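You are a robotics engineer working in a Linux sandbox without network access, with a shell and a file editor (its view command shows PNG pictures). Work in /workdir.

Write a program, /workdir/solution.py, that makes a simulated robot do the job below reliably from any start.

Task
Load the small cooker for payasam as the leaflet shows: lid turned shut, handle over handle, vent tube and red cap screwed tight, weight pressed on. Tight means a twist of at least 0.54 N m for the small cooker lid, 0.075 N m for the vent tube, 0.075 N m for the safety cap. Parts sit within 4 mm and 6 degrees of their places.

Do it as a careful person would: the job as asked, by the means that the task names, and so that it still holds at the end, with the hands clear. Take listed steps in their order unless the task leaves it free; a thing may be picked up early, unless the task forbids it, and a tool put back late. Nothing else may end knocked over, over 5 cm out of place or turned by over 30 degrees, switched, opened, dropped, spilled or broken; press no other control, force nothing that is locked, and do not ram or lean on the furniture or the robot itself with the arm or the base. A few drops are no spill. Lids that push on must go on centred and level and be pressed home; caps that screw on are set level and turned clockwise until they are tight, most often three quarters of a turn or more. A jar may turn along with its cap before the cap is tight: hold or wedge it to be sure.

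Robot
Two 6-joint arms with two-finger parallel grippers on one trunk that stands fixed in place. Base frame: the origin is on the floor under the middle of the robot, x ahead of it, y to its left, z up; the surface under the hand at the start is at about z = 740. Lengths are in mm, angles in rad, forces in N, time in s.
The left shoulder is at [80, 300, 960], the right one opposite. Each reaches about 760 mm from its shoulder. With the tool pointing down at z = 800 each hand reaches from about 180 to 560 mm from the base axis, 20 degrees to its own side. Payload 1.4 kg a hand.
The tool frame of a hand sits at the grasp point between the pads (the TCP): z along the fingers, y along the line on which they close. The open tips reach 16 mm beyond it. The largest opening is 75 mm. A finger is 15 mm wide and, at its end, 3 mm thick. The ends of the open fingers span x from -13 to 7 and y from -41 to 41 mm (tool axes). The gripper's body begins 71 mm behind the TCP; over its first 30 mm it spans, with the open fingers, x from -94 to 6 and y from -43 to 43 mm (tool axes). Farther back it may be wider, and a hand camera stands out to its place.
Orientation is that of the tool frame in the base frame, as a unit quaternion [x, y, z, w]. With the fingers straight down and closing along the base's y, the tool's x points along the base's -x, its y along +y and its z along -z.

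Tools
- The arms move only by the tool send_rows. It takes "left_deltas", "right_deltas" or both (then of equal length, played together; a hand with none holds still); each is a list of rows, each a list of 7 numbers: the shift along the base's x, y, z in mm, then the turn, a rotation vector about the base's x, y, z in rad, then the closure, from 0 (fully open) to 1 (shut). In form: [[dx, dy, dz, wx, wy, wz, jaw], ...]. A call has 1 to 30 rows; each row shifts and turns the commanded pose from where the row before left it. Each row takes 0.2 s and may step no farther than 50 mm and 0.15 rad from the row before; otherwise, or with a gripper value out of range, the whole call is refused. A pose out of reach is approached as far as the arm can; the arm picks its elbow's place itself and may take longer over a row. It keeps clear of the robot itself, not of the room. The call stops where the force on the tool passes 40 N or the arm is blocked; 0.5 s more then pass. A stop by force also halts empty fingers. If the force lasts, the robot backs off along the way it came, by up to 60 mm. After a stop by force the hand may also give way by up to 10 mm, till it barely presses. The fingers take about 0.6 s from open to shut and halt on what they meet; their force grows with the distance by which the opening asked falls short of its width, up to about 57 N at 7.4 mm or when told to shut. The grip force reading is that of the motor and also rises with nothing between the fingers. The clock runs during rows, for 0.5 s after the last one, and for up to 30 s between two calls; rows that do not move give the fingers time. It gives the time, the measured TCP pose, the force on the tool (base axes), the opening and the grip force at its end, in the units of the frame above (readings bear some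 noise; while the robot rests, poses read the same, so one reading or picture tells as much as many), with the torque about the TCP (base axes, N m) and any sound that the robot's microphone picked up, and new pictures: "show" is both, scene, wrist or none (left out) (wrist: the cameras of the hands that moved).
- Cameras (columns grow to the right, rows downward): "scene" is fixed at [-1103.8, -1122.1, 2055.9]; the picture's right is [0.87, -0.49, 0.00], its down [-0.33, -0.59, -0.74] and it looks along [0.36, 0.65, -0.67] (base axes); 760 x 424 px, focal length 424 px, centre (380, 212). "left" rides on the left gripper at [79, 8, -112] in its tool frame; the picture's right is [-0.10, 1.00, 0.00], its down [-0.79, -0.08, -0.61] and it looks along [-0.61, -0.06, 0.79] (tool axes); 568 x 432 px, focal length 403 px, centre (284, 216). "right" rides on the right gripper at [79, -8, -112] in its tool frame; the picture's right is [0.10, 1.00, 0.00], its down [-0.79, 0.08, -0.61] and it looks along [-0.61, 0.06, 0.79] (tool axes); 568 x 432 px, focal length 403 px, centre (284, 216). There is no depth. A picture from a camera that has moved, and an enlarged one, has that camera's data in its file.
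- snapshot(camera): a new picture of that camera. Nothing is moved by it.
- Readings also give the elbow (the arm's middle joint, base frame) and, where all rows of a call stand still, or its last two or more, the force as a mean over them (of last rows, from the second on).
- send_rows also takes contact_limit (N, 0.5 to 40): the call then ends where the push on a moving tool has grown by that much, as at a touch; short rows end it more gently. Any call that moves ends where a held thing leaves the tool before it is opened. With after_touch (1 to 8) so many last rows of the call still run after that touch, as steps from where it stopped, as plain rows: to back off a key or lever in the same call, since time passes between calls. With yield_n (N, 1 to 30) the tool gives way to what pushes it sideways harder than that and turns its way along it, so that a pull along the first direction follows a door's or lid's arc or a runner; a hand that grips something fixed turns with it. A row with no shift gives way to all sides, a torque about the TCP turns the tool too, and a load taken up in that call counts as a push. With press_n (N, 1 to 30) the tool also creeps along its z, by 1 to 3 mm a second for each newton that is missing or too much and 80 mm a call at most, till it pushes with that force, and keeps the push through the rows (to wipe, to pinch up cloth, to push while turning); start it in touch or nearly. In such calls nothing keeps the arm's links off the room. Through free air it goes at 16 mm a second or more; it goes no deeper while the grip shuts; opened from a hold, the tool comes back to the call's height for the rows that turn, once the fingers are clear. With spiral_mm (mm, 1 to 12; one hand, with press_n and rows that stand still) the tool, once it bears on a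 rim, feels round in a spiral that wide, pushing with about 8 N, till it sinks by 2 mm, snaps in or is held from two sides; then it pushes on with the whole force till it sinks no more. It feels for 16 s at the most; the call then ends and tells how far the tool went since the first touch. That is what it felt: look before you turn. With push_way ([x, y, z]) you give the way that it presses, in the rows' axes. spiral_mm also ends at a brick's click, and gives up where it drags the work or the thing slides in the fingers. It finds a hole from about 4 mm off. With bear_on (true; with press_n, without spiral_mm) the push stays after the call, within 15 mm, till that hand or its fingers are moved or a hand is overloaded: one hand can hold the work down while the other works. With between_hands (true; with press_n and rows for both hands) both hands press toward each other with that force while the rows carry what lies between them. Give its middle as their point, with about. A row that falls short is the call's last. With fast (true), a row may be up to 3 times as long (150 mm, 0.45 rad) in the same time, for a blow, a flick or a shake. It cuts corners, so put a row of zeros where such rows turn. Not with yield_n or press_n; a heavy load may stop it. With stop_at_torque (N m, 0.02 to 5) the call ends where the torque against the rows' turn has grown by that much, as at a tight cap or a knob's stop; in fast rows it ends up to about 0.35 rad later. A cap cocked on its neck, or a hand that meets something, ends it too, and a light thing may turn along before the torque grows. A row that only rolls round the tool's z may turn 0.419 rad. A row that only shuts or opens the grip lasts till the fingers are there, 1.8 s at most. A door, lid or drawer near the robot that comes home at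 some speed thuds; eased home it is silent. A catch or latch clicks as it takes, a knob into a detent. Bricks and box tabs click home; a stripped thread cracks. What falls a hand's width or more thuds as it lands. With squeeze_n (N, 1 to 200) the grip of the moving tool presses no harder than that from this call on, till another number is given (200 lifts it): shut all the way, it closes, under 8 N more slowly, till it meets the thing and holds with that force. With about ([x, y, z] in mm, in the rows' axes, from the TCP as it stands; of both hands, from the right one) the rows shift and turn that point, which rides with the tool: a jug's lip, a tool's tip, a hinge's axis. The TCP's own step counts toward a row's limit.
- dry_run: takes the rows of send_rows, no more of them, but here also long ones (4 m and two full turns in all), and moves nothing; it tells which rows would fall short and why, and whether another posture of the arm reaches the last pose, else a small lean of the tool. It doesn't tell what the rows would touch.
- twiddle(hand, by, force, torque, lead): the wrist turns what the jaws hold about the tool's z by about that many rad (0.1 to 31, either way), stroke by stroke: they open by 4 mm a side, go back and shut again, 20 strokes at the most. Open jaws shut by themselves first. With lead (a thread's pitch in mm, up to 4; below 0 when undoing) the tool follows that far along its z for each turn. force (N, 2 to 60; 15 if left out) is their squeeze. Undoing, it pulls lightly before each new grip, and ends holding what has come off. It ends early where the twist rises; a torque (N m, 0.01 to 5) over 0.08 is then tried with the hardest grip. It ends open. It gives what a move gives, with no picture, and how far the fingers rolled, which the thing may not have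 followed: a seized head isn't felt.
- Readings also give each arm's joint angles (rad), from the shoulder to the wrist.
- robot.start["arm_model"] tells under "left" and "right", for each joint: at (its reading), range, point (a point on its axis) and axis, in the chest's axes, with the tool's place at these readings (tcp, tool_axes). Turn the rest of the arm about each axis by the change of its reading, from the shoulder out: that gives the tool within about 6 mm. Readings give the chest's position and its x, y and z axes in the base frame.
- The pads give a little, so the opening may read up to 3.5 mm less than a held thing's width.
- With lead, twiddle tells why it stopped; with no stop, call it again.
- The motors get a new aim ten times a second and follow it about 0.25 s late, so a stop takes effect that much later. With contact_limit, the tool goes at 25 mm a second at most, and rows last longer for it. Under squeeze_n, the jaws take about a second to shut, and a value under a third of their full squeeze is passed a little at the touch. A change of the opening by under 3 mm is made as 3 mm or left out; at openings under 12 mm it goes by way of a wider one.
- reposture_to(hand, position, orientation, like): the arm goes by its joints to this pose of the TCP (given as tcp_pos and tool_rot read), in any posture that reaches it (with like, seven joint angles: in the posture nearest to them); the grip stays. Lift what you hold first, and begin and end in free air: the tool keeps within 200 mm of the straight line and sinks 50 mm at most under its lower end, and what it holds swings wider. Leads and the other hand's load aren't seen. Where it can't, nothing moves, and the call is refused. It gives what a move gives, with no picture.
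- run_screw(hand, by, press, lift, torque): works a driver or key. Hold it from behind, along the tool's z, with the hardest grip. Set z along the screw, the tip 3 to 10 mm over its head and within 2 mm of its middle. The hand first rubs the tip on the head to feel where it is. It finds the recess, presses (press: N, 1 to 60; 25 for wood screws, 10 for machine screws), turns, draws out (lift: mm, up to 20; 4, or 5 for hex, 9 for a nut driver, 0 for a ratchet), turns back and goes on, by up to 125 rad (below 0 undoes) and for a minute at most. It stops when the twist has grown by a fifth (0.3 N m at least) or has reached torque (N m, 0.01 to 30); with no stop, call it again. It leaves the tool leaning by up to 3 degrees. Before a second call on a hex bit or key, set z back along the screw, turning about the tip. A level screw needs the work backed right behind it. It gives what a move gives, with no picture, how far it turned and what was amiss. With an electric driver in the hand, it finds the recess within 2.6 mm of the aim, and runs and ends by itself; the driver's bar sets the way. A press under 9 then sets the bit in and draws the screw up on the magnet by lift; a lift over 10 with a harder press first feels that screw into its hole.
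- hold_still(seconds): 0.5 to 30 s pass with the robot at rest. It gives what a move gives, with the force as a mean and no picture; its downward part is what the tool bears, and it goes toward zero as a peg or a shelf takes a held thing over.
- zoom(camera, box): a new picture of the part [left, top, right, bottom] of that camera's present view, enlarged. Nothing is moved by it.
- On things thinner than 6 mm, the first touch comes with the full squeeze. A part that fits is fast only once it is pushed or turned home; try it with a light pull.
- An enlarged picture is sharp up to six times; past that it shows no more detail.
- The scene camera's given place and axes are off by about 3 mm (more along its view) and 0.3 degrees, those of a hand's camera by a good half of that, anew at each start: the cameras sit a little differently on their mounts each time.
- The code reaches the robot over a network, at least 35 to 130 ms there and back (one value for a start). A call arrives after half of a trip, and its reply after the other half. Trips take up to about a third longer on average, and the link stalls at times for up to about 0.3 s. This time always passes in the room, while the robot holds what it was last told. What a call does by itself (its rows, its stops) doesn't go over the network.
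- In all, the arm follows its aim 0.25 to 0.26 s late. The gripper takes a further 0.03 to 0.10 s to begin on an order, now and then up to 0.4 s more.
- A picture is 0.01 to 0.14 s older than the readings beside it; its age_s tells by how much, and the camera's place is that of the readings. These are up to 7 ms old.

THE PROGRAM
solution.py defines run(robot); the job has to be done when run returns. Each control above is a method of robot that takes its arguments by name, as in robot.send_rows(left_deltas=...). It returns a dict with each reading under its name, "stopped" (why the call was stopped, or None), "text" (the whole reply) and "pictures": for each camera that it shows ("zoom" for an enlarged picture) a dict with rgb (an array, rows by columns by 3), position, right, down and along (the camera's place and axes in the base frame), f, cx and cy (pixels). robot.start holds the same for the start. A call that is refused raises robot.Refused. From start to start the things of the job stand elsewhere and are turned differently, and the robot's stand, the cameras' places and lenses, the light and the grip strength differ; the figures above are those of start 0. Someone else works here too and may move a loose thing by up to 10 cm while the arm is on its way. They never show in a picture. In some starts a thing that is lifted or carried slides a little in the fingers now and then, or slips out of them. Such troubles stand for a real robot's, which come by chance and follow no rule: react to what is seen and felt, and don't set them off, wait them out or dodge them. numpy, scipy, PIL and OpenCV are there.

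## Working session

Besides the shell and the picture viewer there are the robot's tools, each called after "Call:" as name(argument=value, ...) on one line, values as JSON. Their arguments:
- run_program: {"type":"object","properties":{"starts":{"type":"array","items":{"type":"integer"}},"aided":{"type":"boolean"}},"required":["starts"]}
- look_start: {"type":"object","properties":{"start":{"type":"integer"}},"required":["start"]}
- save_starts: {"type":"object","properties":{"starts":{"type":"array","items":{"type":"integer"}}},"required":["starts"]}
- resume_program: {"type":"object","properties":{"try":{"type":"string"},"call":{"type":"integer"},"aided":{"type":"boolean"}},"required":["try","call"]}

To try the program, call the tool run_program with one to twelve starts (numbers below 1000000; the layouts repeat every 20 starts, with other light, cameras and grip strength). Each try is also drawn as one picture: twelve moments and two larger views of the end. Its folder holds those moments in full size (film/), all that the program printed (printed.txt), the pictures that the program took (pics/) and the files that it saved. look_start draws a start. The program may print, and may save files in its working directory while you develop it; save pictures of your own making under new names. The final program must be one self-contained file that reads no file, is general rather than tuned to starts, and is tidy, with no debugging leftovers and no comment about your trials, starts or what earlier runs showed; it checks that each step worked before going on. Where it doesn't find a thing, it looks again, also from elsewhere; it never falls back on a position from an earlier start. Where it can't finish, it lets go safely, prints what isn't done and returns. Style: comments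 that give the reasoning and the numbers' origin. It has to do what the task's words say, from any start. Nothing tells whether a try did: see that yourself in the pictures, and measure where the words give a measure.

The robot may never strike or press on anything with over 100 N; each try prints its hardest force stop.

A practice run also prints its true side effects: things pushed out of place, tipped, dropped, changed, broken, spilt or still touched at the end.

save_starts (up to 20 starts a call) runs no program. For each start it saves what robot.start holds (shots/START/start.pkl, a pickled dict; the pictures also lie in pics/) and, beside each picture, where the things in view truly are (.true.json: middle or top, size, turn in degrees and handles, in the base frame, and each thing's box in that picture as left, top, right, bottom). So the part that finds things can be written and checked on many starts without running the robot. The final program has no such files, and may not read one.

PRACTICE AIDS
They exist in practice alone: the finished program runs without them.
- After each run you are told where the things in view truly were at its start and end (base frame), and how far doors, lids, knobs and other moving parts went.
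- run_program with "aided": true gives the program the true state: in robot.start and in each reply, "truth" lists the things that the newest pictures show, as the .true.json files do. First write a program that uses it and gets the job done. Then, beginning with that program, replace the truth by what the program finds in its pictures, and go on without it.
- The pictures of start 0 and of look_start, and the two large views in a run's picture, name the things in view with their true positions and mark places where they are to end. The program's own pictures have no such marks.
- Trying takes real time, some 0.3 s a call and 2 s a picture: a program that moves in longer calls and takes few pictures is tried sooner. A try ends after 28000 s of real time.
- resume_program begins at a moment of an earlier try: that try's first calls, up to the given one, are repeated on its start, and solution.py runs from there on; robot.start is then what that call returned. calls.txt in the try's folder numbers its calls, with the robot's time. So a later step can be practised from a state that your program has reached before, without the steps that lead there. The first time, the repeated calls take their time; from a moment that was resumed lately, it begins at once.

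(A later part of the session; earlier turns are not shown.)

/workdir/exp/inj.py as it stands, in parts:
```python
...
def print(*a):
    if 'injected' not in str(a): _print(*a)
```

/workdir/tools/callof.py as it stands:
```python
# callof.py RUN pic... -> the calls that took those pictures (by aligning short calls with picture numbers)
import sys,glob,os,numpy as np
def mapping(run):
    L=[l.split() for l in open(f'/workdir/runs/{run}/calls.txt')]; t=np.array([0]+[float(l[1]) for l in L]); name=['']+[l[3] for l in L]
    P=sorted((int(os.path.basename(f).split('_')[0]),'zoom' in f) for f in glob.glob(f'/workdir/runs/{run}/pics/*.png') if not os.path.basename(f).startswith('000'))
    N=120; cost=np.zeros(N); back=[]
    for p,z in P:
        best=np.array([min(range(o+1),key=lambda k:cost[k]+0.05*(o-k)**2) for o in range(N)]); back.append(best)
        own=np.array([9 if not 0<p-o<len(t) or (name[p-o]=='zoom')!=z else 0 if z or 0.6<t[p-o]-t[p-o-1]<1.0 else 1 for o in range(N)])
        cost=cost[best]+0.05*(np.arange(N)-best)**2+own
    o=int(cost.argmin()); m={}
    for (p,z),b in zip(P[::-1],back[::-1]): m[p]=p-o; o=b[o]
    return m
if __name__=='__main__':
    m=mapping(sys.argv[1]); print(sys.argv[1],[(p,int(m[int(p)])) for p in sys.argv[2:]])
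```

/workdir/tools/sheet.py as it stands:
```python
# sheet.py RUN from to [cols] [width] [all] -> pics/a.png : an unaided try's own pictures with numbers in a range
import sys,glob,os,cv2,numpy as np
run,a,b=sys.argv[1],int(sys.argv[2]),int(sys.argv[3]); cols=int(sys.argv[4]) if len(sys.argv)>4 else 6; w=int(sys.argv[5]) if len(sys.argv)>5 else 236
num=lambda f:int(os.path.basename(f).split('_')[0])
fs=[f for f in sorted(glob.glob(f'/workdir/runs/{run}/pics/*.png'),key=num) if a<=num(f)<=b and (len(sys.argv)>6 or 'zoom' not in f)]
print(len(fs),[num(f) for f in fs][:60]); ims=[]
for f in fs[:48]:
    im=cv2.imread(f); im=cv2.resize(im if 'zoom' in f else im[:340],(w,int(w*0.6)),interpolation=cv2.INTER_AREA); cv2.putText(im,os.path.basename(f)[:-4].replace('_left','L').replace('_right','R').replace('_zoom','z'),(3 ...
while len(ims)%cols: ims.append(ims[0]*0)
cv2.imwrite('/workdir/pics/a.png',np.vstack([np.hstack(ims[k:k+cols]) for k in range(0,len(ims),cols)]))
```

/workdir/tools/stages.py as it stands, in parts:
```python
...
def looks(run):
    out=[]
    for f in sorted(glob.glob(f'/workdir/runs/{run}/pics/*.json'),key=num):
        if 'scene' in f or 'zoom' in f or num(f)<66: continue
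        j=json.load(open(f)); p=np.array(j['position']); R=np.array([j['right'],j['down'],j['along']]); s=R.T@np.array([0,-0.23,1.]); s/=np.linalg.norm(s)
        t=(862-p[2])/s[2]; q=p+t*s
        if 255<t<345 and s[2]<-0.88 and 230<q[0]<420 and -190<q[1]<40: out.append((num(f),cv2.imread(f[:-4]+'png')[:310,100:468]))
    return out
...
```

View /workdir/pics/a.png

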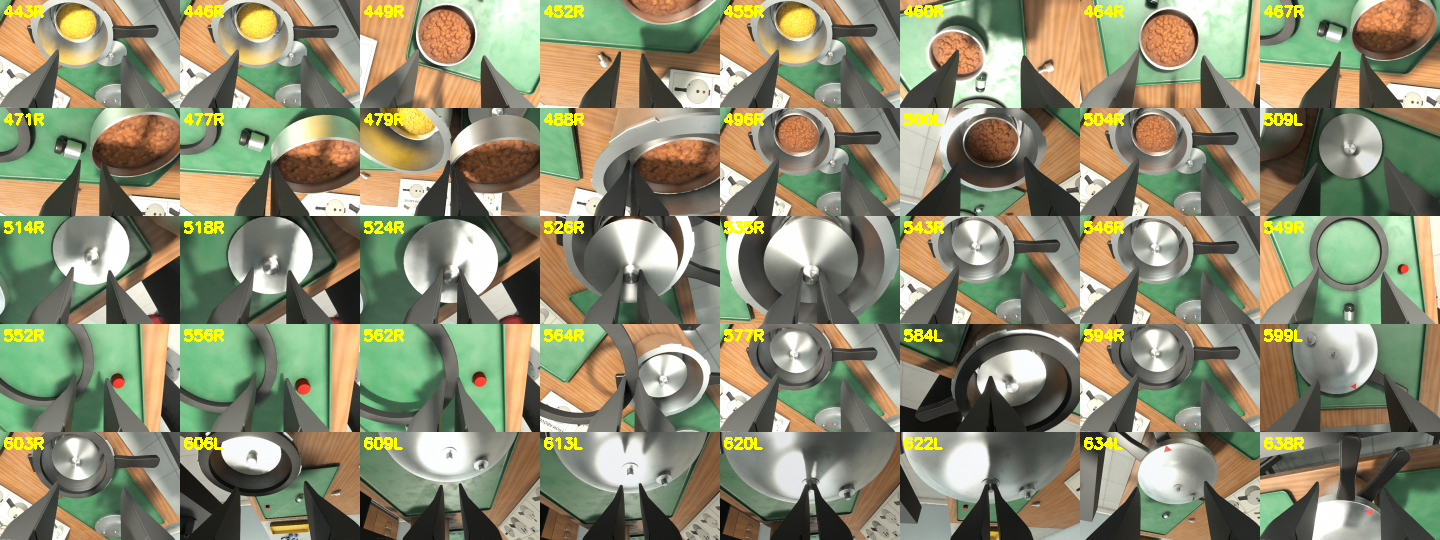

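```bash
cd /workdir && cat > exp/tell.py <<'E'
import numpy as np
def run(robot):
    d={}
    for r in (robot.start, robot.snapshot(camera='right'), robot.snapshot(camera='scene')):
        for t in r.get('truth') or []: d[t['name']]=t
    c=d['small cooker']; y=np.radians(c['yaw']); o=np.array(c['centre'],float)-42.7*np.array([np.cos(y),np.sin(y),0]); o[2]=0
    for n,t in d.items():
        p=np.array(t['centre'])-o
        if np.hypot(*p[:2])<40: print(n,p.round(1),'tilt',t['tilt'])
E
cp exp/tell.py solution.py; python3 tools/callof.py 096_start305 446 603
```

```text
096_start305 [('446', 395), ('603', 546)]
```

Call:
resume_program(try="096_start305", call=395, aided=true)

```text
start 305: the program ran to its end; ended at 928 s after 2 calls; force stops 0; side effects: none; picture: runs/097_start305/film.png
truly, at the start (base frame, mm): small cooker middle [475.0, -120.0, 801.0], turned 0.0 degrees; cooker grid middle [510.0, 59.0, 753.0], turned 88.0 degrees; dal pan middle [364.0, -331.0, 762.0], turned -1.0 degrees; jaggery pan middle [502.0, -315.0, 762.0], turned 91.0 degrees; pan cover middle [350.0, 66.0, 757.0], turned 88.0 degrees; rubber gasket middle [429.0, -556.0, 749.0], turned 91.0 degrees; small cooker lid middle [446.0, 304.0, 769.0], turned 145.0 degrees; vent tube middle [616.0, -420.0, 750.0], turned -162.0 degrees; safety cap middle [319.0, -492.0, 751.0], turned -170.0 degrees; whistle weight middle [467.0, -426.0, 756.0], turned -108.0 degrees; green tray middle [436.0, 203.0, 746.0], turned -92.0 degrees; green tray middle [428.0, -456.0, 746.0], turned -89.0 degrees
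truly, at the end (base frame, mm): small cooker middle [307.0, -70.0, 801.0], turned 138.0 degrees; cooker grid middle [340.0, -100.0, 753.0], turned 116.0 degrees; dal pan middle [338.0, -99.0, 774.0], turned -7.0 degrees; jaggery pan middle [509.0, -317.0, 762.0], turned 77.0 degrees; pan cover middle [350.0, 66.0, 757.0], turned 88.0 degrees; rubber gasket middle [429.0, -556.0, 749.0], turned 91.0 degrees; small cooker lid middle [446.0, 304.0, 769.0], turned 145.0 degrees; whistle weight middle [465.0, -425.0, 757.0], turned 162.0 degrees; green tray middle [436.0, 203.0, 746.0], turned -92.0 degrees
cooker grid [  1.3  -1.4 753. ] tilt 0
dal pan [-7.00e-01 -4.00e-01  7.74e+02] tilt 0
```

Call:
resume_program(try="096_start305", call=546, aided=true)

```text
start 305: the program ran to its end; ended at 1262 s after 2 calls; force stops 0; side effects: none; picture: runs/098_start305/film.png
truly, at the start (base frame, mm): small cooker middle [475.0, -120.0, 801.0], turned 0.0 degrees; cooker grid middle [510.0, 59.0, 753.0], turned 88.0 degrees; dal pan middle [364.0, -331.0, 762.0], turned -1.0 degrees; jaggery pan middle [502.0, -315.0, 762.0], turned 91.0 degrees; pan cover middle [350.0, 66.0, 757.0], turned 88.0 degrees; rubber gasket middle [429.0, -556.0, 749.0], turned 91.0 degrees; small cooker lid middle [446.0, 304.0, 769.0], turned 145.0 degrees; vent tube middle [616.0, -420.0, 750.0], turned -162.0 degrees; safety cap middle [319.0, -492.0, 751.0], turned -170.0 degrees; whistle weight middle [467.0, -426.0, 756.0], turned -108.0 degrees; green tray middle [436.0, 203.0, 746.0], turned -92.0 degrees; green tray middle [428.0, -456.0, 746.0], turned -89.0 degrees
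truly, at the end (base frame, mm): small cooker middle [307.0, -70.0, 801.0], turned 138.0 degrees; cooker grid middle [340.0, -100.0, 753.0], turned 116.0 degrees; dal pan middle [338.0, -99.0, 774.0], turned -7.0 degrees; jaggery pan middle [337.0, -98.0, 805.0], turned 79.0 degrees; pan cover middle [337.0, -99.0, 829.0], turned -42.0 degrees; rubber gasket middle [338.0, -99.0, 861.0], turned 59.0 degrees; small cooker lid middle [446.0, 304.0, 769.0], turned 145.0 degrees; whistle weight middle [465.0, -425.0, 757.0], turned 162.0 degrees; green tray middle [436.0, 203.0, 746.0], turned -92.0 degrees
cooker grid [  1.3  -1.4 753. ] tilt 0
dal pan [-7.00e-01 -4.00e-01  7.74e+02] tilt 0
jaggery pan [-1.70e+00  6.00e-01  8.05e+02] tilt 0
pan cover [-1.70e+00 -4.00e-01  8.29e+02] tilt 0
rubber gasket [-7.00e-01 -4.00e-01  8.61e+02] tilt 0
```

```bash
cd /workdir && cp final_v6.py solution.py && cat src/*.py | cmp - solution.py && df -h /workdir | tail -1
```

```text
/dev/vda        252G  7.9G   74G  10% /
```

Call:
run_program(starts=[308,309,310,311,312,313,314,315], aided=false)

```text
start 308: the program ran to its end; ended at 1590 s after 747 calls; force stops 0; side effects: none; picture: runs/099_start308/film.png
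truly, at the start (base frame, mm): small cooker middle [505.0, -131.0, 801.0], turned 179.0 degrees; cooker grid middle [592.0, 79.0, 753.0], turned 95.0 degrees; dal pan middle [441.0, -322.0, 762.0], turned -96.0 degrees; jaggery pan middle [577.0, -302.0, 762.0], turned 2.0 degrees; pan cover middle [433.0, 66.0, 757.0], turned 95.0 degrees; rubber gasket middle [485.0, -555.0, 749.0], turned 90.0 degrees; small cooker lid middle [497.0, 269.0, 769.0], turned -85.0 degrees; vent tube middle [655.0, -491.0, 750.0], turned -23.0 degrees; safety cap middle [372.0, -535.0, 751.0], turned 83.0 degrees; whistle weight middle [310.0, -331.0, 752.0], turned -99.0 degrees; green tray middle [502.0, 212.0, 746.0], turned -85.0 degrees; green tray middle [485.0, -455.0, 746.0], turned -90.0 degrees
truly, at the end (base frame, mm): small cooker middle [355.0, -51.0, 801.0], turned 116.0 degrees; small cooker lid middle [353.0, -47.0, 877.0], turned 116.0 degrees; vent tube middle [374.0, -90.0, 909.0], turned -79.0 degrees; safety cap middle [396.0, -137.0, 901.0], turned -151.0 degrees; whistle weight middle [374.0, -90.0, 929.0], turned -139.0 degrees; green tray middle [486.0, -455.0, 746.0], turned -90.0 degrees; green tray middle [502.0, 212.0, 746.0], turned -85.0 degrees
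Trouble: the cooker is not where it was.
Trouble: the weight does not hang in the fingers as it should.
Done.

start 309: the program ran to its end; ended at 1812 s after 862 calls; force stops 0; side effects: none; picture: runs/099_start309/film.png
truly, at the start (base frame, mm): small cooker middle [429.0, -182.0, 801.0], turned -178.0 degrees; cooker grid middle [522.0, 13.0, 753.0], turned 86.0 degrees; dal pan middle [360.0, -365.0, 762.0], turned 90.0 degrees; jaggery pan middle [510.0, -365.0, 762.0], turned 90.0 degrees; pan cover middle [362.0, 24.0, 757.0], turned 86.0 degrees; rubber gasket middle [435.0, -605.0, 749.0], turned 90.0 degrees; small cooker lid middle [456.0, 215.0, 769.0], turned -94.0 degrees; vent tube middle [647.0, -436.0, 750.0], turned 164.0 degrees; safety cap middle [272.0, -440.0, 747.0], turned 39.0 degrees; whistle weight middle [392.0, -481.0, 756.0], turned -43.0 degrees; green tray middle [452.0, 158.0, 746.0], turned -94.0 degrees; green tray middle [435.0, -505.0, 746.0], turned -90.0 degrees
truly, at the end (base frame, mm): small cooker middle [319.0, -104.0, 801.0], turned 123.0 degrees; small cooker lid middle [316.0, -100.0, 877.0], turned 123.0 degrees; vent tube middle [342.0, -140.0, 909.0], turned 20.0 degrees; whistle weight middle [342.0, -140.0, 929.0], turned -23.0 degrees; green tray middle [435.0, -505.0, 746.0], turned -90.0 degrees; green tray middle [452.0, 158.0, 746.0], turned -94.0 degrees
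Trouble: the grid slipped out of the fingers.
Trouble: the grid slipped out of the fingers.
Done.

start 310: the program ran to its end; ended at 1682 s after 759 calls; force stops 0; side effects: none; picture: runs/099_start310/film.png
truly, at the start (base frame, mm): small cooker middle [404.0, -184.0, 801.0], turned 180.0 degrees; cooker grid middle [533.0, 13.0, 753.0], turned 89.0 degrees; dal pan middle [360.0, -365.0, 762.0], turned 90.0 degrees; jaggery pan middle [510.0, -365.0, 762.0], turned 90.0 degrees; pan cover middle [373.0, 17.0, 757.0], turned 89.0 degrees; rubber gasket middle [435.0, -605.0, 749.0], turned 90.0 degrees; small cooker lid middle [458.0, 212.0, 769.0], turned -91.0 degrees; vent tube middle [607.0, -310.0, 750.0], turned -49.0 degrees; whistle weight middle [361.0, -454.0, 756.0], turned 5.0 degrees; green tray middle [456.0, 155.0, 746.0], turned -91.0 degrees; green tray middle [435.0, -505.0, 746.0], turned -90.0 degrees
truly, at the end (base frame, mm): small cooker middle [313.0, -118.0, 801.0], turned 131.0 degrees; small cooker lid middle [310.0, -114.0, 877.0], turned 131.0 degrees; vent tube middle [341.0, -150.0, 909.0], turned -18.0 degrees; whistle weight middle [341.0, -150.0, 929.0], turned -42.0 degrees; green tray middle [435.0, -505.0, 746.0], turned -90.0 degrees; green tray middle [456.0, 155.0, 746.0], turned -91.0 degrees
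Done.

start 311: the program ran to its end; ended at 1453 s after 693 calls; force stops 0; side effects: none; picture: runs/099_start311/film.png
truly, at the start (base frame, mm): small cooker middle [486.0, -133.0, 801.0], turned 180.0 degrees; cooker grid middle [586.0, 73.0, 753.0], turned 95.0 degrees; dal pan middle [416.0, -314.0, 762.0], turned -66.0 degrees; jaggery pan middle [556.0, -321.0, 762.0], turned 89.0 degrees; pan cover middle [426.0, 58.0, 757.0], turned 95.0 degrees; rubber gasket middle [478.0, -560.0, 749.0], turned 89.0 degrees; small cooker lid middle [487.0, 261.0, 769.0], turned -85.0 degrees; vent tube middle [689.0, -374.0, 750.0], turned -145.0 degrees; safety cap middle [480.0, -425.0, 751.0], turned 89.0 degrees; whistle weight middle [359.0, -506.0, 756.0], turned 13.0 degrees; green tray middle [479.0, -460.0, 746.0], turned -91.0 degrees; green tray middle [493.0, 205.0, 746.0], turned -85.0 degrees
truly, at the end (base frame, mm): small cooker middle [355.0, -68.0, 801.0], turned 119.0 degrees; small cooker lid middle [352.0, -64.0, 877.0], turned 120.0 degrees; vent tube middle [376.0, -106.0, 909.0], turned 153.0 degrees; whistle weight middle [376.0, -106.0, 929.0], turned -26.0 degrees; green tray middle [479.0, -460.0, 746.0], turned -91.0 degrees; green tray middle [493.0, 205.0, 746.0], turned -85.0 degrees
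Trouble: the cooker is not where it was.
Trouble: the weight slipped out of the fingers.
Trouble: the weight slipped out of the fingers.
Done.

start 312: the program ran to its end; ended at 1468 s after 702 calls; force stops 0; side effects: none; picture: runs/099_start312/film.png
truly, at the start (base frame, mm): small cooker middle [352.0, 23.0, 801.0], turned -176.0 degrees; cooker grid middle [438.0, 237.0, 753.0], turned 93.0 degrees; dal pan middle [294.0, -165.0, 762.0], turned 89.0 degrees; jaggery pan middle [444.0, -168.0, 762.0], turned 89.0 degrees; pan cover middle [278.0, 230.0, 757.0], turned 93.0 degrees; rubber gasket middle [365.0, -406.0, 749.0], turned 89.0 degrees; small cooker lid middle [349.0, 430.0, 769.0], turned -87.0 degrees; vent tube middle [468.0, -286.0, 754.0], turned 21.0 degrees; safety cap middle [354.0, -249.0, 751.0], turned 121.0 degrees; whistle weight middle [240.0, -283.0, 756.0], turned -26.0 degrees; green tray middle [352.0, 373.0, 746.0], turned -87.0 degrees; green tray middle [366.0, -306.0, 746.0], turned -91.0 degrees; cooker leaflet middle [658.0, -69.0, 873.0], turned -93.0 degrees
truly, at the end (base frame, mm): small cooker middle [345.0, 38.0, 801.0], turned 108.0 degrees; small cooker lid middle [344.0, 43.0, 877.0], turned 108.0 degrees; vent tube middle [358.0, -3.0, 909.0], turned 157.0 degrees; safety cap middle [374.0, -52.0, 901.0], turned -103.0 degrees; whistle weight middle [358.0, -3.0, 929.0], turned -130.0 degrees; green tray middle [352.0, 373.0, 746.0], turned -87.0 degrees; green tray middle [366.0, -306.0, 746.0], turned -91.0 degrees; yellow tray middle [340.0, -715.0, 757.0], turned -90.0 degrees
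Done.

start 313: the program ran to its end; ended at 1724 s after 805 calls; force stops 0; side effects: none; picture: runs/099_start313/film.png
truly, at the start (base frame, mm): small cooker middle [411.0, -81.0, 801.0], turned 177.0 degrees; cooker grid middle [461.0, 107.0, 753.0], turned 85.0 degrees; dal pan middle [310.0, -265.0, 762.0], turned 90.0 degrees; jaggery pan middle [460.0, -265.0, 762.0], turned 90.0 degrees; pan cover middle [302.0, 120.0, 757.0], turned 85.0 degrees; rubber gasket middle [400.0, -507.0, 749.0], turned 96.0 degrees; small cooker lid middle [398.0, 310.0, 769.0], turned -95.0 degrees; safety cap middle [304.0, -385.0, 751.0], turned 111.0 degrees; green tray middle [385.0, -405.0, 746.0], turned -90.0 degrees; green tray middle [393.0, 253.0, 746.0], turned -95.0 degrees
truly, at the end (base frame, mm): small cooker middle [321.0, -32.0, 801.0], turned 128.0 degrees; small cooker lid middle [318.0, -28.0, 877.0], turned 128.0 degrees; vent tube middle [348.0, -66.0, 909.0], turned 177.0 degrees; safety cap middle [379.0, -107.0, 901.0], turned -143.0 degrees; whistle weight middle [348.0, -66.0, 929.0], turned 132.0 degrees; green tray middle [385.0, -405.0, 746.0], turned -90.0 degrees; green tray middle [393.0, 253.0, 746.0], turned -95.0 degrees
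Done.

start 314: the program ran to its end; ended at 1558 s after 798 calls; force stops 0; side effects: none; picture: runs/099_start314/film.png
truly, at the start (base frame, mm): small cooker middle [539.0, 12.0, 801.0], turned -180.0 degrees; cooker grid middle [622.0, 205.0, 753.0], turned 92.0 degrees; dal pan middle [460.0, -165.0, 762.0], turned 90.0 degrees; jaggery pan middle [610.0, -165.0, 762.0], turned 90.0 degrees; pan cover middle [462.0, 199.0, 757.0], turned 92.0 degrees; rubber gasket middle [535.0, -405.0, 749.0], turned 90.0 degrees; small cooker lid middle [533.0, 399.0, 769.0], turned -88.0 degrees; vent tube middle [732.0, -245.0, 750.0], turned 89.0 degrees; safety cap middle [414.0, -367.0, 751.0], turned 132.0 degrees; whistle weight middle [419.0, -289.0, 756.0], turned -3.0 degrees; green tray middle [535.0, -305.0, 746.0], turned -90.0 degrees; green tray middle [536.0, 342.0, 746.0], turned -88.0 degrees
truly, at the end (base frame, mm): small cooker middle [391.0, 22.0, 801.0], turned 143.0 degrees; small cooker lid middle [388.0, 26.0, 877.0], turned 142.0 degrees; vent tube middle [426.0, -4.0, 909.0], turned 96.0 degrees; safety cap middle [467.0, -35.0, 901.0], turned -147.0 degrees; whistle weight middle [426.0, -4.0, 929.0], turned -128.0 degrees; green tray middle [536.0, 342.0, 746.0], turned -88.0 degrees; green tray middle [535.0, -305.0, 746.0], turned -90.0 degrees
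Trouble: the jaggery pan slipped out of the fingers.
Done.

start 315: the program ran to its end; ended at 1802 s after 860 calls; force stops 0; side effects: none; picture: runs/099_start315/film.png
truly, at the start (base frame, mm): small cooker middle [461.0, -82.0, 801.0], turned -179.0 degrees; cooker grid middle [541.0, 96.0, 753.0], turned 90.0 degrees; dal pan middle [360.0, -277.0, 762.0], turned 93.0 degrees; jaggery pan middle [509.0, -269.0, 762.0], turned 93.0 degrees; pan cover middle [381.0, 95.0, 757.0], turned 90.0 degrees; rubber gasket middle [492.0, -505.0, 749.0], turned -158.0 degrees; small cooker lid middle [459.0, 293.0, 769.0], turned -90.0 degrees; safety cap middle [399.0, -367.0, 751.0], turned -136.0 degrees; green tray middle [460.0, 236.0, 746.0], turned -90.0 degrees; green tray middle [441.0, -413.0, 746.0], turned -87.0 degrees
truly, at the end (base frame, mm): small cooker middle [332.0, -46.0, 801.0], turned 124.0 degrees; small cooker lid middle [330.0, -42.0, 877.0], turned 123.0 degrees; vent tube middle [356.0, -82.0, 909.0], turned 46.0 degrees; safety cap middle [384.0, -126.0, 901.0], turned 2.0 degrees; whistle weight middle [356.0, -82.0, 929.0], turned 139.0 degrees; green tray middle [441.0, -413.0, 746.0], turned -87.0 degrees; green tray middle [460.0, 236.0, 746.0], turned -90.0 degrees
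Trouble: the left hand was stopped on its way (stopped in row 5 (left hand): the held thing left the tool; the commanded pose is now the measured one).
Trouble: the grid slipped out of the fingers.
Trouble: the right hand was stopped on its way (stopped in row 11 (right hand): the held thing left the tool; the commanded pose is now the measured one).
Trouble: the right hand was stopped on its way (stopped in row 4 (right hand): the held thing left the tool; the commanded pose is now the measured one).
Done.
```

```bash
cd /workdir; python3 tools/stages.py 099_start308 099_start309 099_start310 099_start311 099_start312 099_start313 099_start314 099_start315
```

```text
099_start308 ----yyybb----rrrrrrrr
099_start309 ---------yyybbb----rrrrrrrrrrr
099_start310 -------yybb-----rrrrrrr
099_start311 ---yybb----rrrrrrrbrr
099_start312 ------yybbb----
099_start313 -------yyyyyyybb----rrrrrrr
099_start314 
  stages not told apart
099_start315 -------yyybb-----rrrrrrrrr
```

View /workdir/pics/a.png

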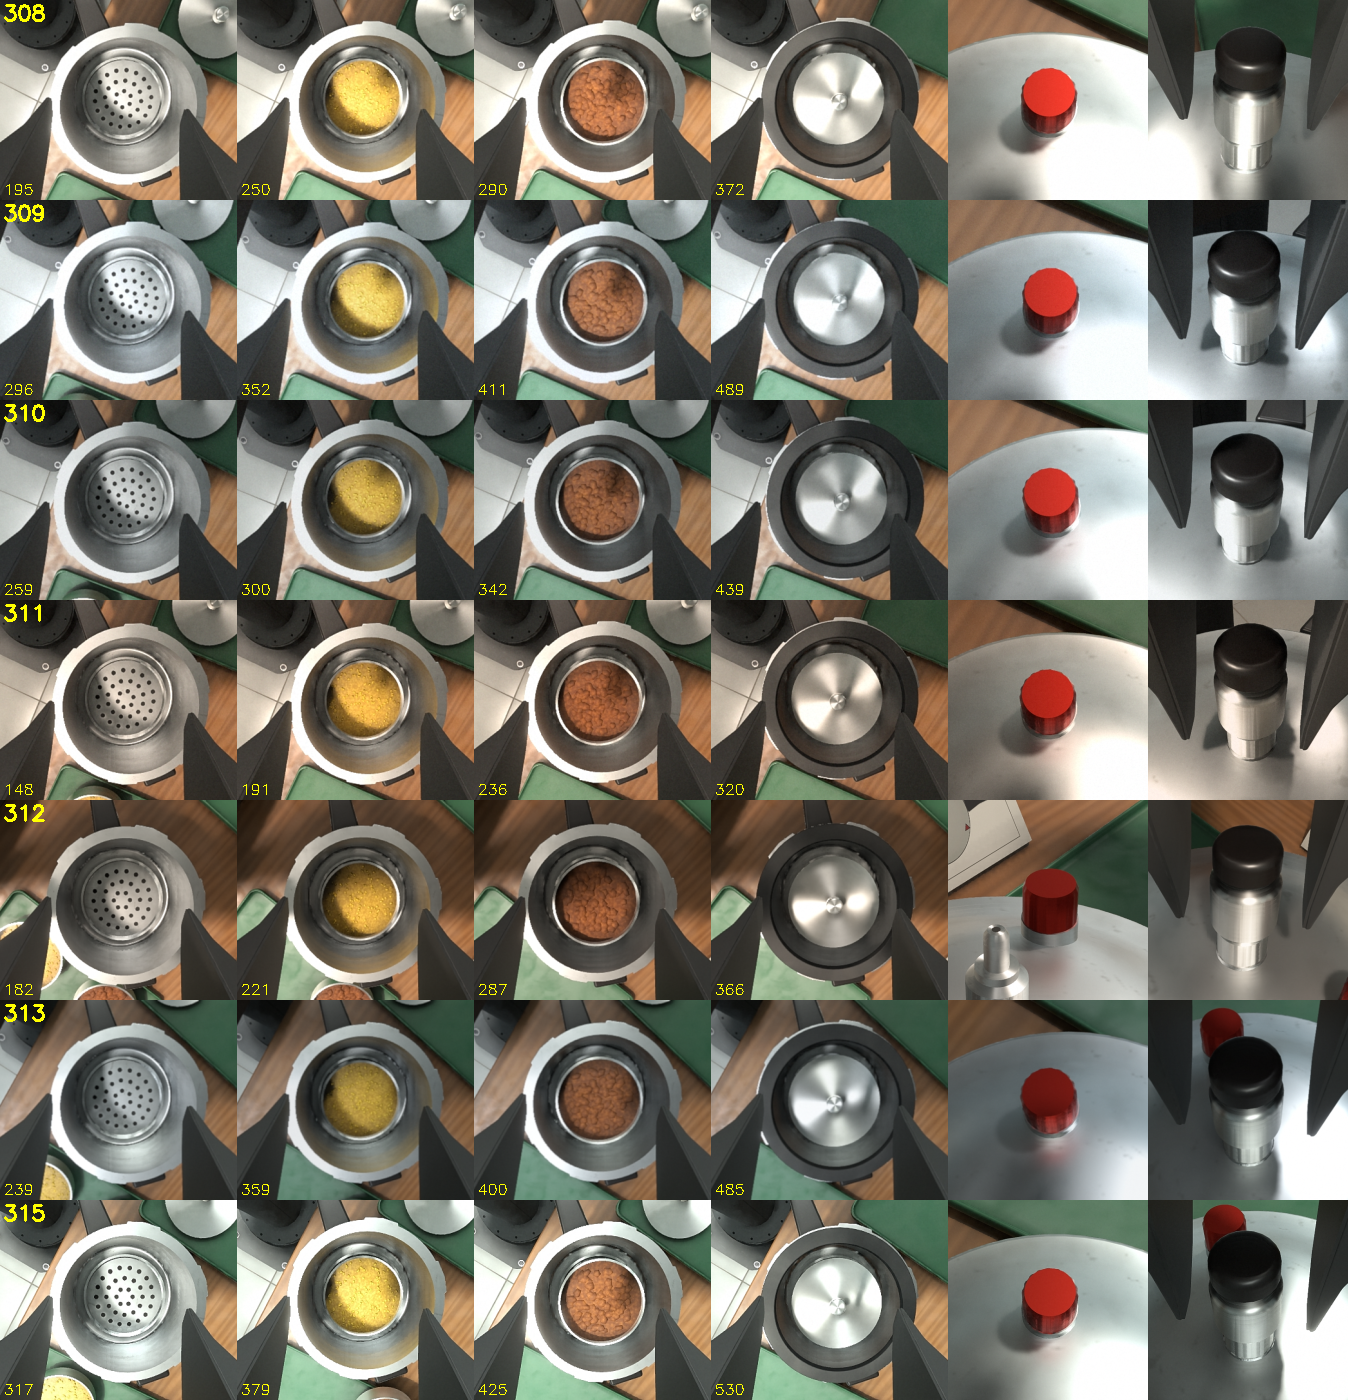

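```bash
cd /workdir && sed -i 's/230<q\[0\]<420 and -190<q\[1\]<40/230<q[0]<450 and -190<q[1]<40/' tools/stages.py && python3 tools/stages.py 099_start314; cmp solution.py final_v6.py && cmp solution.py runs/099_start315/solution.py && cmp solution.py runs/096_start300/solution.py && echo same; grep -nEi "open\(|pickle|truth|imwrite|imread|\btrial|start [0-9]|debug|TODO" solution.py | head; grep -n "print(" solution.py; head -32 solution.py
```

```text
099_start314 
  stages not told apart
same
556:        trials = x + self.random.standard_normal((count, 6)) @ scatter.T
557:        turn = (Rotation.from_rotvec(trials[:, 3:]).as_matrix() @ rot(x[3:]).T).transpose(0, 2, 1)
558:        score, blur, edges = -0.002 * ((trials / self.spread) ** 2).sum(1), self.grain, self.edges(x)
562:            moved = (points[::stride] - self.about - x[:3]) @ turn + self.about + trials[:, None, :3]
565:        return trials[np.argsort(-score)], blur
601:        trials, starts = self.ranked(first, np.diag(reach), 1500, 0.0)[0][:40], [first]
602:        for trial in trials:
603:            if len(starts) < 4 and min(norm((trial - start)[:2]) for start in starts) > 2 * self.grain:
604:                starts.append(self.narrow(trial, np.diag(0.3 * reach), 2))
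1188:    trials, fits = np.random.default_rng(0).standard_normal((30000, 6)), []
2779:            print(f"Trouble: {trouble}.")
2795:    print("Not done: " + "; ".join(step[0] for step in steps) + "." if steps else "Done.")
"""Loads the small cooker for payasam in the leaflet's order: grid, dal pan, jaggery pan, pan cover, gasket,
lid (turned shut, handle over handle), vent tube and red cap (screwed tight), weight (pressed on).

The wrists are off by degrees from what they read, so both arms are first calibrated on the trays' outlines.
Every part is found by fitting its shape to the edges in a hand camera's picture. It is measured again just
before it is gripped, in the fingers and in its place, each time from a posture near the one in which the hand
will act, so that the arm's remaining error cancels. A step that does not come off raises Trouble; the robot
then lets go, looks again and begins that step anew.

Lengths are in mm, angles in rad unless degrees are named, and poses are 4 x 4 matrices in the base frame.
"""
from copy import copy
from functools import lru_cache

import cv2
import numpy as np
from numpy.linalg import inv
from scipy.optimize import least_squares
from scipy.spatial import cKDTree
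from scipy.spatial.transform import Rotation

DEG = np.pi / 180
UP = np.array([0.0, 0.0, 1.0])
DOWN = np.diag([-1.0, 1.0, -1.0])  # fingers down, closing along y, camera toward the robot
TABLE = 740.0                      # given by the task
TRAY_FLOOR = 744.0


class Trouble(Exception):
    """A step did not come off; the caller may look again and retry."""

Traceback (most recent call last):
  File "/workdir/tools/stages.py", line 32, in <module>
    cv2.imwrite('/workdir/pics/a.png',np.vstack(rows))
                                      ~~~~~~~~~^^^^^^
ValueError: need at least one array to concatenate
```

View /workdir/pics/a.png

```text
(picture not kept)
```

```bash
cd /workdir && python3 tools/sheet.py 099_start314 270 520 8 180 | cut -c1-400
```

```text
41 [270, 275, 279, 282, 285, 292, 294, 300, 310, 313, 317, 321, 325, 331, 333, 346, 351, 357, 360, 363, 366, 374, 377, 389, 393, 403, 406, 409, 424, 427, 432, 437, 440, 456, 461, 466, 482, 486, 492, 503, 517]
```

View /workdir/pics/a.png

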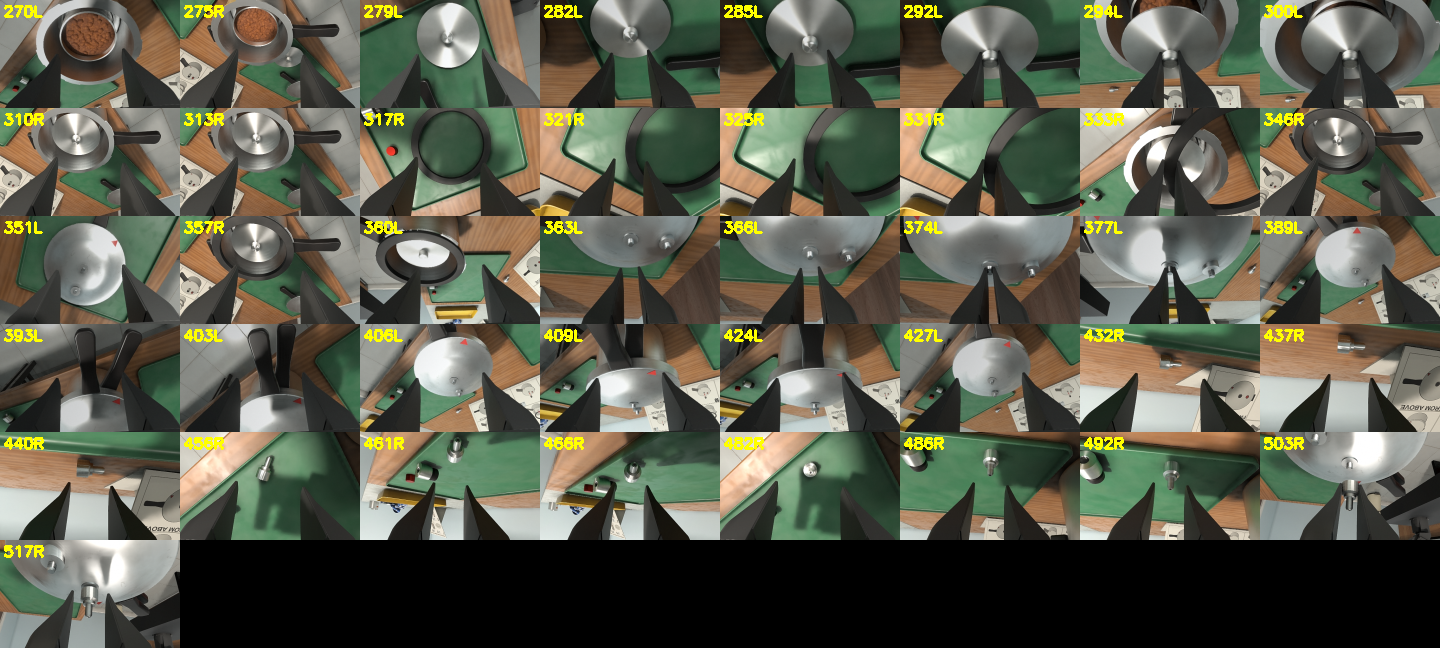

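```bash
cd /workdir && python3 tools/callof.py 099_start314 357 && cp exp/tell.py solution.py
```

```text
099_start314 [('357', 312)]
```

Call:
resume_program(try="099_start314", call=312, aided=true)

```text
start 314: the program ran to its end; ended at 659 s after 2 calls; force stops 0; side effects: none; picture: runs/100_start314/film.png
truly, at the start (base frame, mm): small cooker middle [539.0, 12.0, 801.0], turned -180.0 degrees; cooker grid middle [622.0, 205.0, 753.0], turned 92.0 degrees; dal pan middle [460.0, -165.0, 762.0], turned 90.0 degrees; jaggery pan middle [610.0, -165.0, 762.0], turned 90.0 degrees; pan cover middle [462.0, 199.0, 757.0], turned 92.0 degrees; rubber gasket middle [535.0, -405.0, 749.0], turned 90.0 degrees; small cooker lid middle [533.0, 399.0, 769.0], turned -88.0 degrees; vent tube middle [732.0, -245.0, 750.0], turned 89.0 degrees; safety cap middle [414.0, -367.0, 751.0], turned 132.0 degrees; whistle weight middle [419.0, -289.0, 756.0], turned -3.0 degrees; green tray middle [535.0, -305.0, 746.0], turned -90.0 degrees; green tray middle [536.0, 342.0, 746.0], turned -88.0 degrees
truly, at the end (base frame, mm): small cooker middle [393.0, 26.0, 801.0], turned 142.0 degrees; pan cover middle [425.0, 0.0, 829.0], turned 92.0 degrees; rubber gasket middle [426.0, 0.0, 861.0], turned 89.0 degrees; small cooker lid middle [533.0, 399.0, 769.0], turned -88.0 degrees; vent tube middle [732.0, -245.0, 750.0], turned 89.0 degrees; green tray middle [536.0, 342.0, 746.0], turned -88.0 degrees; green tray middle [535.0, -305.0, 746.0], turned -90.0 degrees
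cooker grid [-1.60e+00  3.00e-01  7.53e+02] tilt 0
dal pan [-6.00e-01  3.00e-01  7.74e+02] tilt 0
jaggery pan [-1.60e+00  3.00e-01  8.05e+02] tilt 0
pan cover [-1.60e+00  3.00e-01  8.29e+02] tilt 0
rubber gasket [-6.00e-01  3.00e-01  8.61e+02] tilt 0
```

```bash
cd /workdir && cp final_v6.py solution.py && cmp solution.py runs/099_start315/solution.py && echo restored
```

```text
restored
```

Call:
run_program(starts=[316,317,318,319], aided=false)

```text
start 316: the program ran to its end; ended at 1819 s after 803 calls; force stops 0; side effects: none; picture: runs/101_start316/film.png
truly, at the start (base frame, mm): small cooker middle [395.0, -132.0, 801.0], turned -177.0 degrees; cooker grid middle [514.0, 56.0, 753.0], turned 85.0 degrees; dal pan middle [320.0, -322.0, 762.0], turned 91.0 degrees; jaggery pan middle [470.0, -319.0, 762.0], turned 91.0 degrees; pan cover middle [305.0, 55.0, 757.0], turned 90.0 degrees; rubber gasket middle [438.0, -525.0, 749.0], turned 9.0 degrees; small cooker lid middle [390.0, 275.0, 769.0], turned 0.0 degrees; vent tube middle [472.0, -398.0, 754.0], turned 103.0 degrees; whistle weight middle [281.0, -557.0, 756.0], turned -52.0 degrees; green tray middle [385.0, 195.0, 746.0], turned -90.0 degrees; green tray middle [398.0, -461.0, 746.0], turned -89.0 degrees
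truly, at the end (base frame, mm): small cooker middle [318.0, -76.0, 801.0], turned 124.0 degrees; small cooker lid middle [316.0, -72.0, 877.0], turned 123.0 degrees; vent tube middle [343.0, -112.0, 909.0], turned -170.0 degrees; safety cap middle [371.0, -155.0, 901.0], turned -151.0 degrees; whistle weight middle [343.0, -112.0, 929.0], turned 92.0 degrees; green tray middle [398.0, -461.0, 746.0], turned -89.0 degrees; green tray middle [385.0, 195.0, 746.0], turned -90.0 degrees
Trouble: the cooker is not where it was.
Trouble: the jaggery pan slipped out of the fingers.
Done.

start 317: the program ran to its end; ended at 1650 s after 778 calls; force stops 0; side effects: none; picture: runs/101_start317/film.png
truly, at the start (base frame, mm): small cooker middle [415.0, -120.0, 801.0], turned 175.0 degrees; cooker grid middle [495.0, 77.0, 753.0], turned 88.0 degrees; dal pan middle [369.0, -310.0, 762.0], turned 83.0 degrees; jaggery pan middle [497.0, -316.0, 762.0], turned 90.0 degrees; pan cover middle [335.0, 83.0, 757.0], turned 88.0 degrees; rubber gasket middle [424.0, -557.0, 749.0], turned 90.0 degrees; small cooker lid middle [422.0, 277.0, 769.0], turned -92.0 degrees; vent tube middle [547.0, -496.0, 754.0], turned 17.0 degrees; safety cap middle [471.0, -427.0, 751.0], turned 115.0 degrees; whistle weight middle [307.0, -460.0, 756.0], turned 43.0 degrees; green tray middle [420.0, 220.0, 746.0], turned -92.0 degrees; green tray middle [423.0, -457.0, 746.0], turned -90.0 degrees
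truly, at the end (base frame, mm): small cooker middle [318.0, -45.0, 801.0], turned 118.0 degrees; small cooker lid middle [317.0, -40.0, 877.0], turned 117.0 degrees; vent tube middle [338.0, -83.0, 909.0], turned -41.0 degrees; safety cap middle [361.0, -129.0, 901.0], turned -113.0 degrees; whistle weight middle [338.0, -83.0, 929.0], turned 114.0 degrees; green tray middle [423.0, -457.0, 746.0], turned -90.0 degrees; green tray middle [420.0, 220.0, 746.0], turned -92.0 degrees
Trouble: the gasket does not hang in the fingers as it should.
Trouble: the lid is not where it was.
Done.

start 318: the program ran to its end; ended at 1594 s after 754 calls; force stops 0; side effects: none; picture: runs/101_start318/film.png
truly, at the start (base frame, mm): small cooker middle [425.0, -170.0, 801.0], turned -174.0 degrees; cooker grid middle [497.0, 18.0, 753.0], turned 93.0 degrees; dal pan middle [360.0, -365.0, 762.0], turned 90.0 degrees; jaggery pan middle [510.0, -365.0, 762.0], turned 90.0 degrees; pan cover middle [327.0, 28.0, 757.0], turned 90.0 degrees; rubber gasket middle [435.0, -605.0, 749.0], turned 90.0 degrees; small cooker lid middle [392.0, 254.0, 769.0], turned 157.0 degrees; vent tube middle [624.0, -463.0, 750.0], turned 147.0 degrees; safety cap middle [355.0, -465.0, 751.0], turned -134.0 degrees; whistle weight middle [303.0, -470.0, 756.0], turned -105.0 degrees; green tray middle [406.0, 169.0, 746.0], turned -90.0 degrees; green tray middle [435.0, -505.0, 746.0], turned -90.0 degrees
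truly, at the end (base frame, mm): small cooker middle [307.0, -108.0, 801.0], turned 136.0 degrees; small cooker lid middle [304.0, -104.0, 877.0], turned 135.0 degrees; vent tube middle [338.0, -138.0, 909.0], turned -178.0 degrees; safety cap middle [375.0, -174.0, 901.0], turned -14.0 degrees; whistle weight middle [338.0, -138.0, 929.0], turned -24.0 degrees; green tray middle [436.0, -505.0, 746.0], turned -90.0 degrees; green tray middle [406.0, 169.0, 746.0], turned -90.0 degrees
Trouble: the cooker is not where it was.
Trouble: the gasket is not where it was.
Trouble: the weight does not go home.
Done.

start 319: the program ran to its end; ended at 1667 s after 790 calls; force stops 0; side effects: none; picture: runs/101_start319/film.png
truly, at the start (base frame, mm): small cooker middle [448.0, -32.0, 801.0], turned -180.0 degrees; cooker grid middle [503.0, 153.0, 753.0], turned 88.0 degrees; dal pan middle [357.0, -211.0, 762.0], turned 90.0 degrees; jaggery pan middle [507.0, -211.0, 762.0], turned 90.0 degrees; pan cover middle [343.0, 160.0, 757.0], turned 88.0 degrees; rubber gasket middle [431.0, -451.0, 749.0], turned 90.0 degrees; small cooker lid middle [431.0, 353.0, 769.0], turned -92.0 degrees; vent tube middle [609.0, -227.0, 750.0], turned 25.0 degrees; safety cap middle [447.0, -339.0, 751.0], turned 133.0 degrees; whistle weight middle [316.0, -354.0, 756.0], turned 169.0 degrees; green tray middle [431.0, -351.0, 746.0], turned -90.0 degrees; green tray middle [429.0, 296.0, 746.0], turned -92.0 degrees; yellow tray middle [440.0, -765.0, 757.0], turned -90.0 degrees
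truly, at the end (base frame, mm): small cooker middle [318.0, -18.0, 801.0], turned 126.0 degrees; small cooker lid middle [315.0, -13.0, 877.0], turned 125.0 degrees; vent tube middle [343.0, -53.0, 909.0], turned 177.0 degrees; whistle weight middle [343.0, -53.0, 929.0], turned -159.0 degrees; green tray middle [431.0, -351.0, 746.0], turned -90.0 degrees; green tray middle [429.0, 296.0, 746.0], turned -92.0 degrees; yellow tray middle [440.0, -765.0, 757.0], turned -90.0 degrees
Trouble: the lid is not where it was.
Trouble: the lid slipped out of the fingers.
Trouble: the vent tube is not where it was.
Done.
```

```bash
cd /workdir; python3 tools/stages.py 101_start316 101_start317 101_start318 101_start319; cmp solution.py final_v6.py && cmp solution.py runs/101_start319/solution.py && echo same; echo slips: $(grep -lE "slipped|left the tool" runs/096_*/printed.txt runs/099_*/printed.txt runs/101_*/printed.txt | wc -l); echo other: $(for f in runs/096_*/printed.txt runs/099_*/printed.txt runs/101_*/printed.txt; do grep Trouble $f | grep -vqE "slipped|left the tool" && echo x; done | wc -l); cat runs/096_*/printed.txt runs/099_*/printed.txt runs/101_*/printed.txt | cut -c1-70 | sort | uniq -c | sort -rn
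```

```text
101_start316 --------yyybb------rrrrrrr
101_start317 ----yyybbb------rrr
101_start318 ------yyybb-----rrrrrrr
101_start319 ---yyybb------r
same
slips: 9
other: 12
     20 Done.
      8 Trouble: the cooker is not where it was.
      5 Trouble: the grid slipped out of the fingers.
      4 Trouble: the weight slipped out of the fingers.
      3 Trouble: the weight does not hang in the fingers as it should.
      3 Trouble: the lid is not where it was.
      3 Trouble: the jaggery pan slipped out of the fingers.
      2 Trouble: the vent tube is not where it was.
      1 Trouble: the weight does not go home.
      1 Trouble: the right hand was stopped on its way (stopped in row 4 (righ
      1 Trouble: the right hand was stopped on its way (stopped in row 16 (rig
      1 Trouble: the right hand was stopped on its way (stopped in row 11 (rig
      1 Trouble: the lid slipped out of the fingers.
      1 Trouble: the left hand was stopped on its way (stopped in row 5 (left 
      1 Trouble: the jaggery pan is not where it was.
      1 Trouble: the gasket is not where it was.
      1 Trouble: the gasket does not hang in the fingers as it should.
```

View /workdir/pics/a.png

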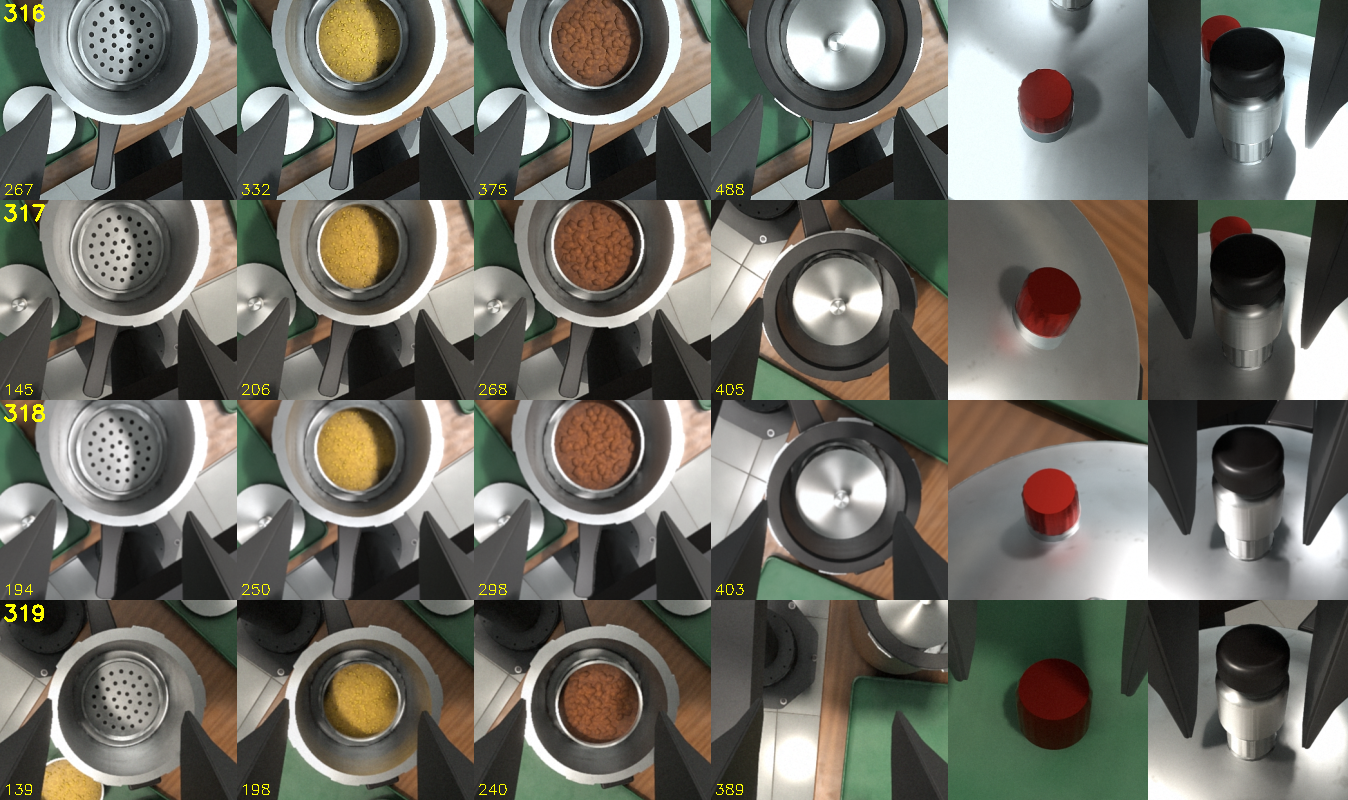

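```bash
cd /workdir && python3 tools/sheet.py 101_start319 425 480 6 236 | cut -c1-200; cp pics/a.png pics/b.png; python3 tools/sheet.py 101_start319 700 830 6 236 all | cut -c1-300; python3 -c "
import cv2,numpy as np
cv2.imwrite('/workdir/pics/a.png',np.vstack([cv2.imread('/workdir/pics/b.png'),cv2.imread('/workdir/pics/a.png')]))"
```

```text
8 [426, 433, 436, 450, 454, 464, 469, 472]
34 [707, 708, 717, 718, 724, 725, 731, 732, 738, 739, 745, 746, 756, 757, 760, 761, 764, 765, 768, 769, 772, 773, 788, 789, 793, 794, 797, 798, 813, 814, 817, 818, 822, 823]
```

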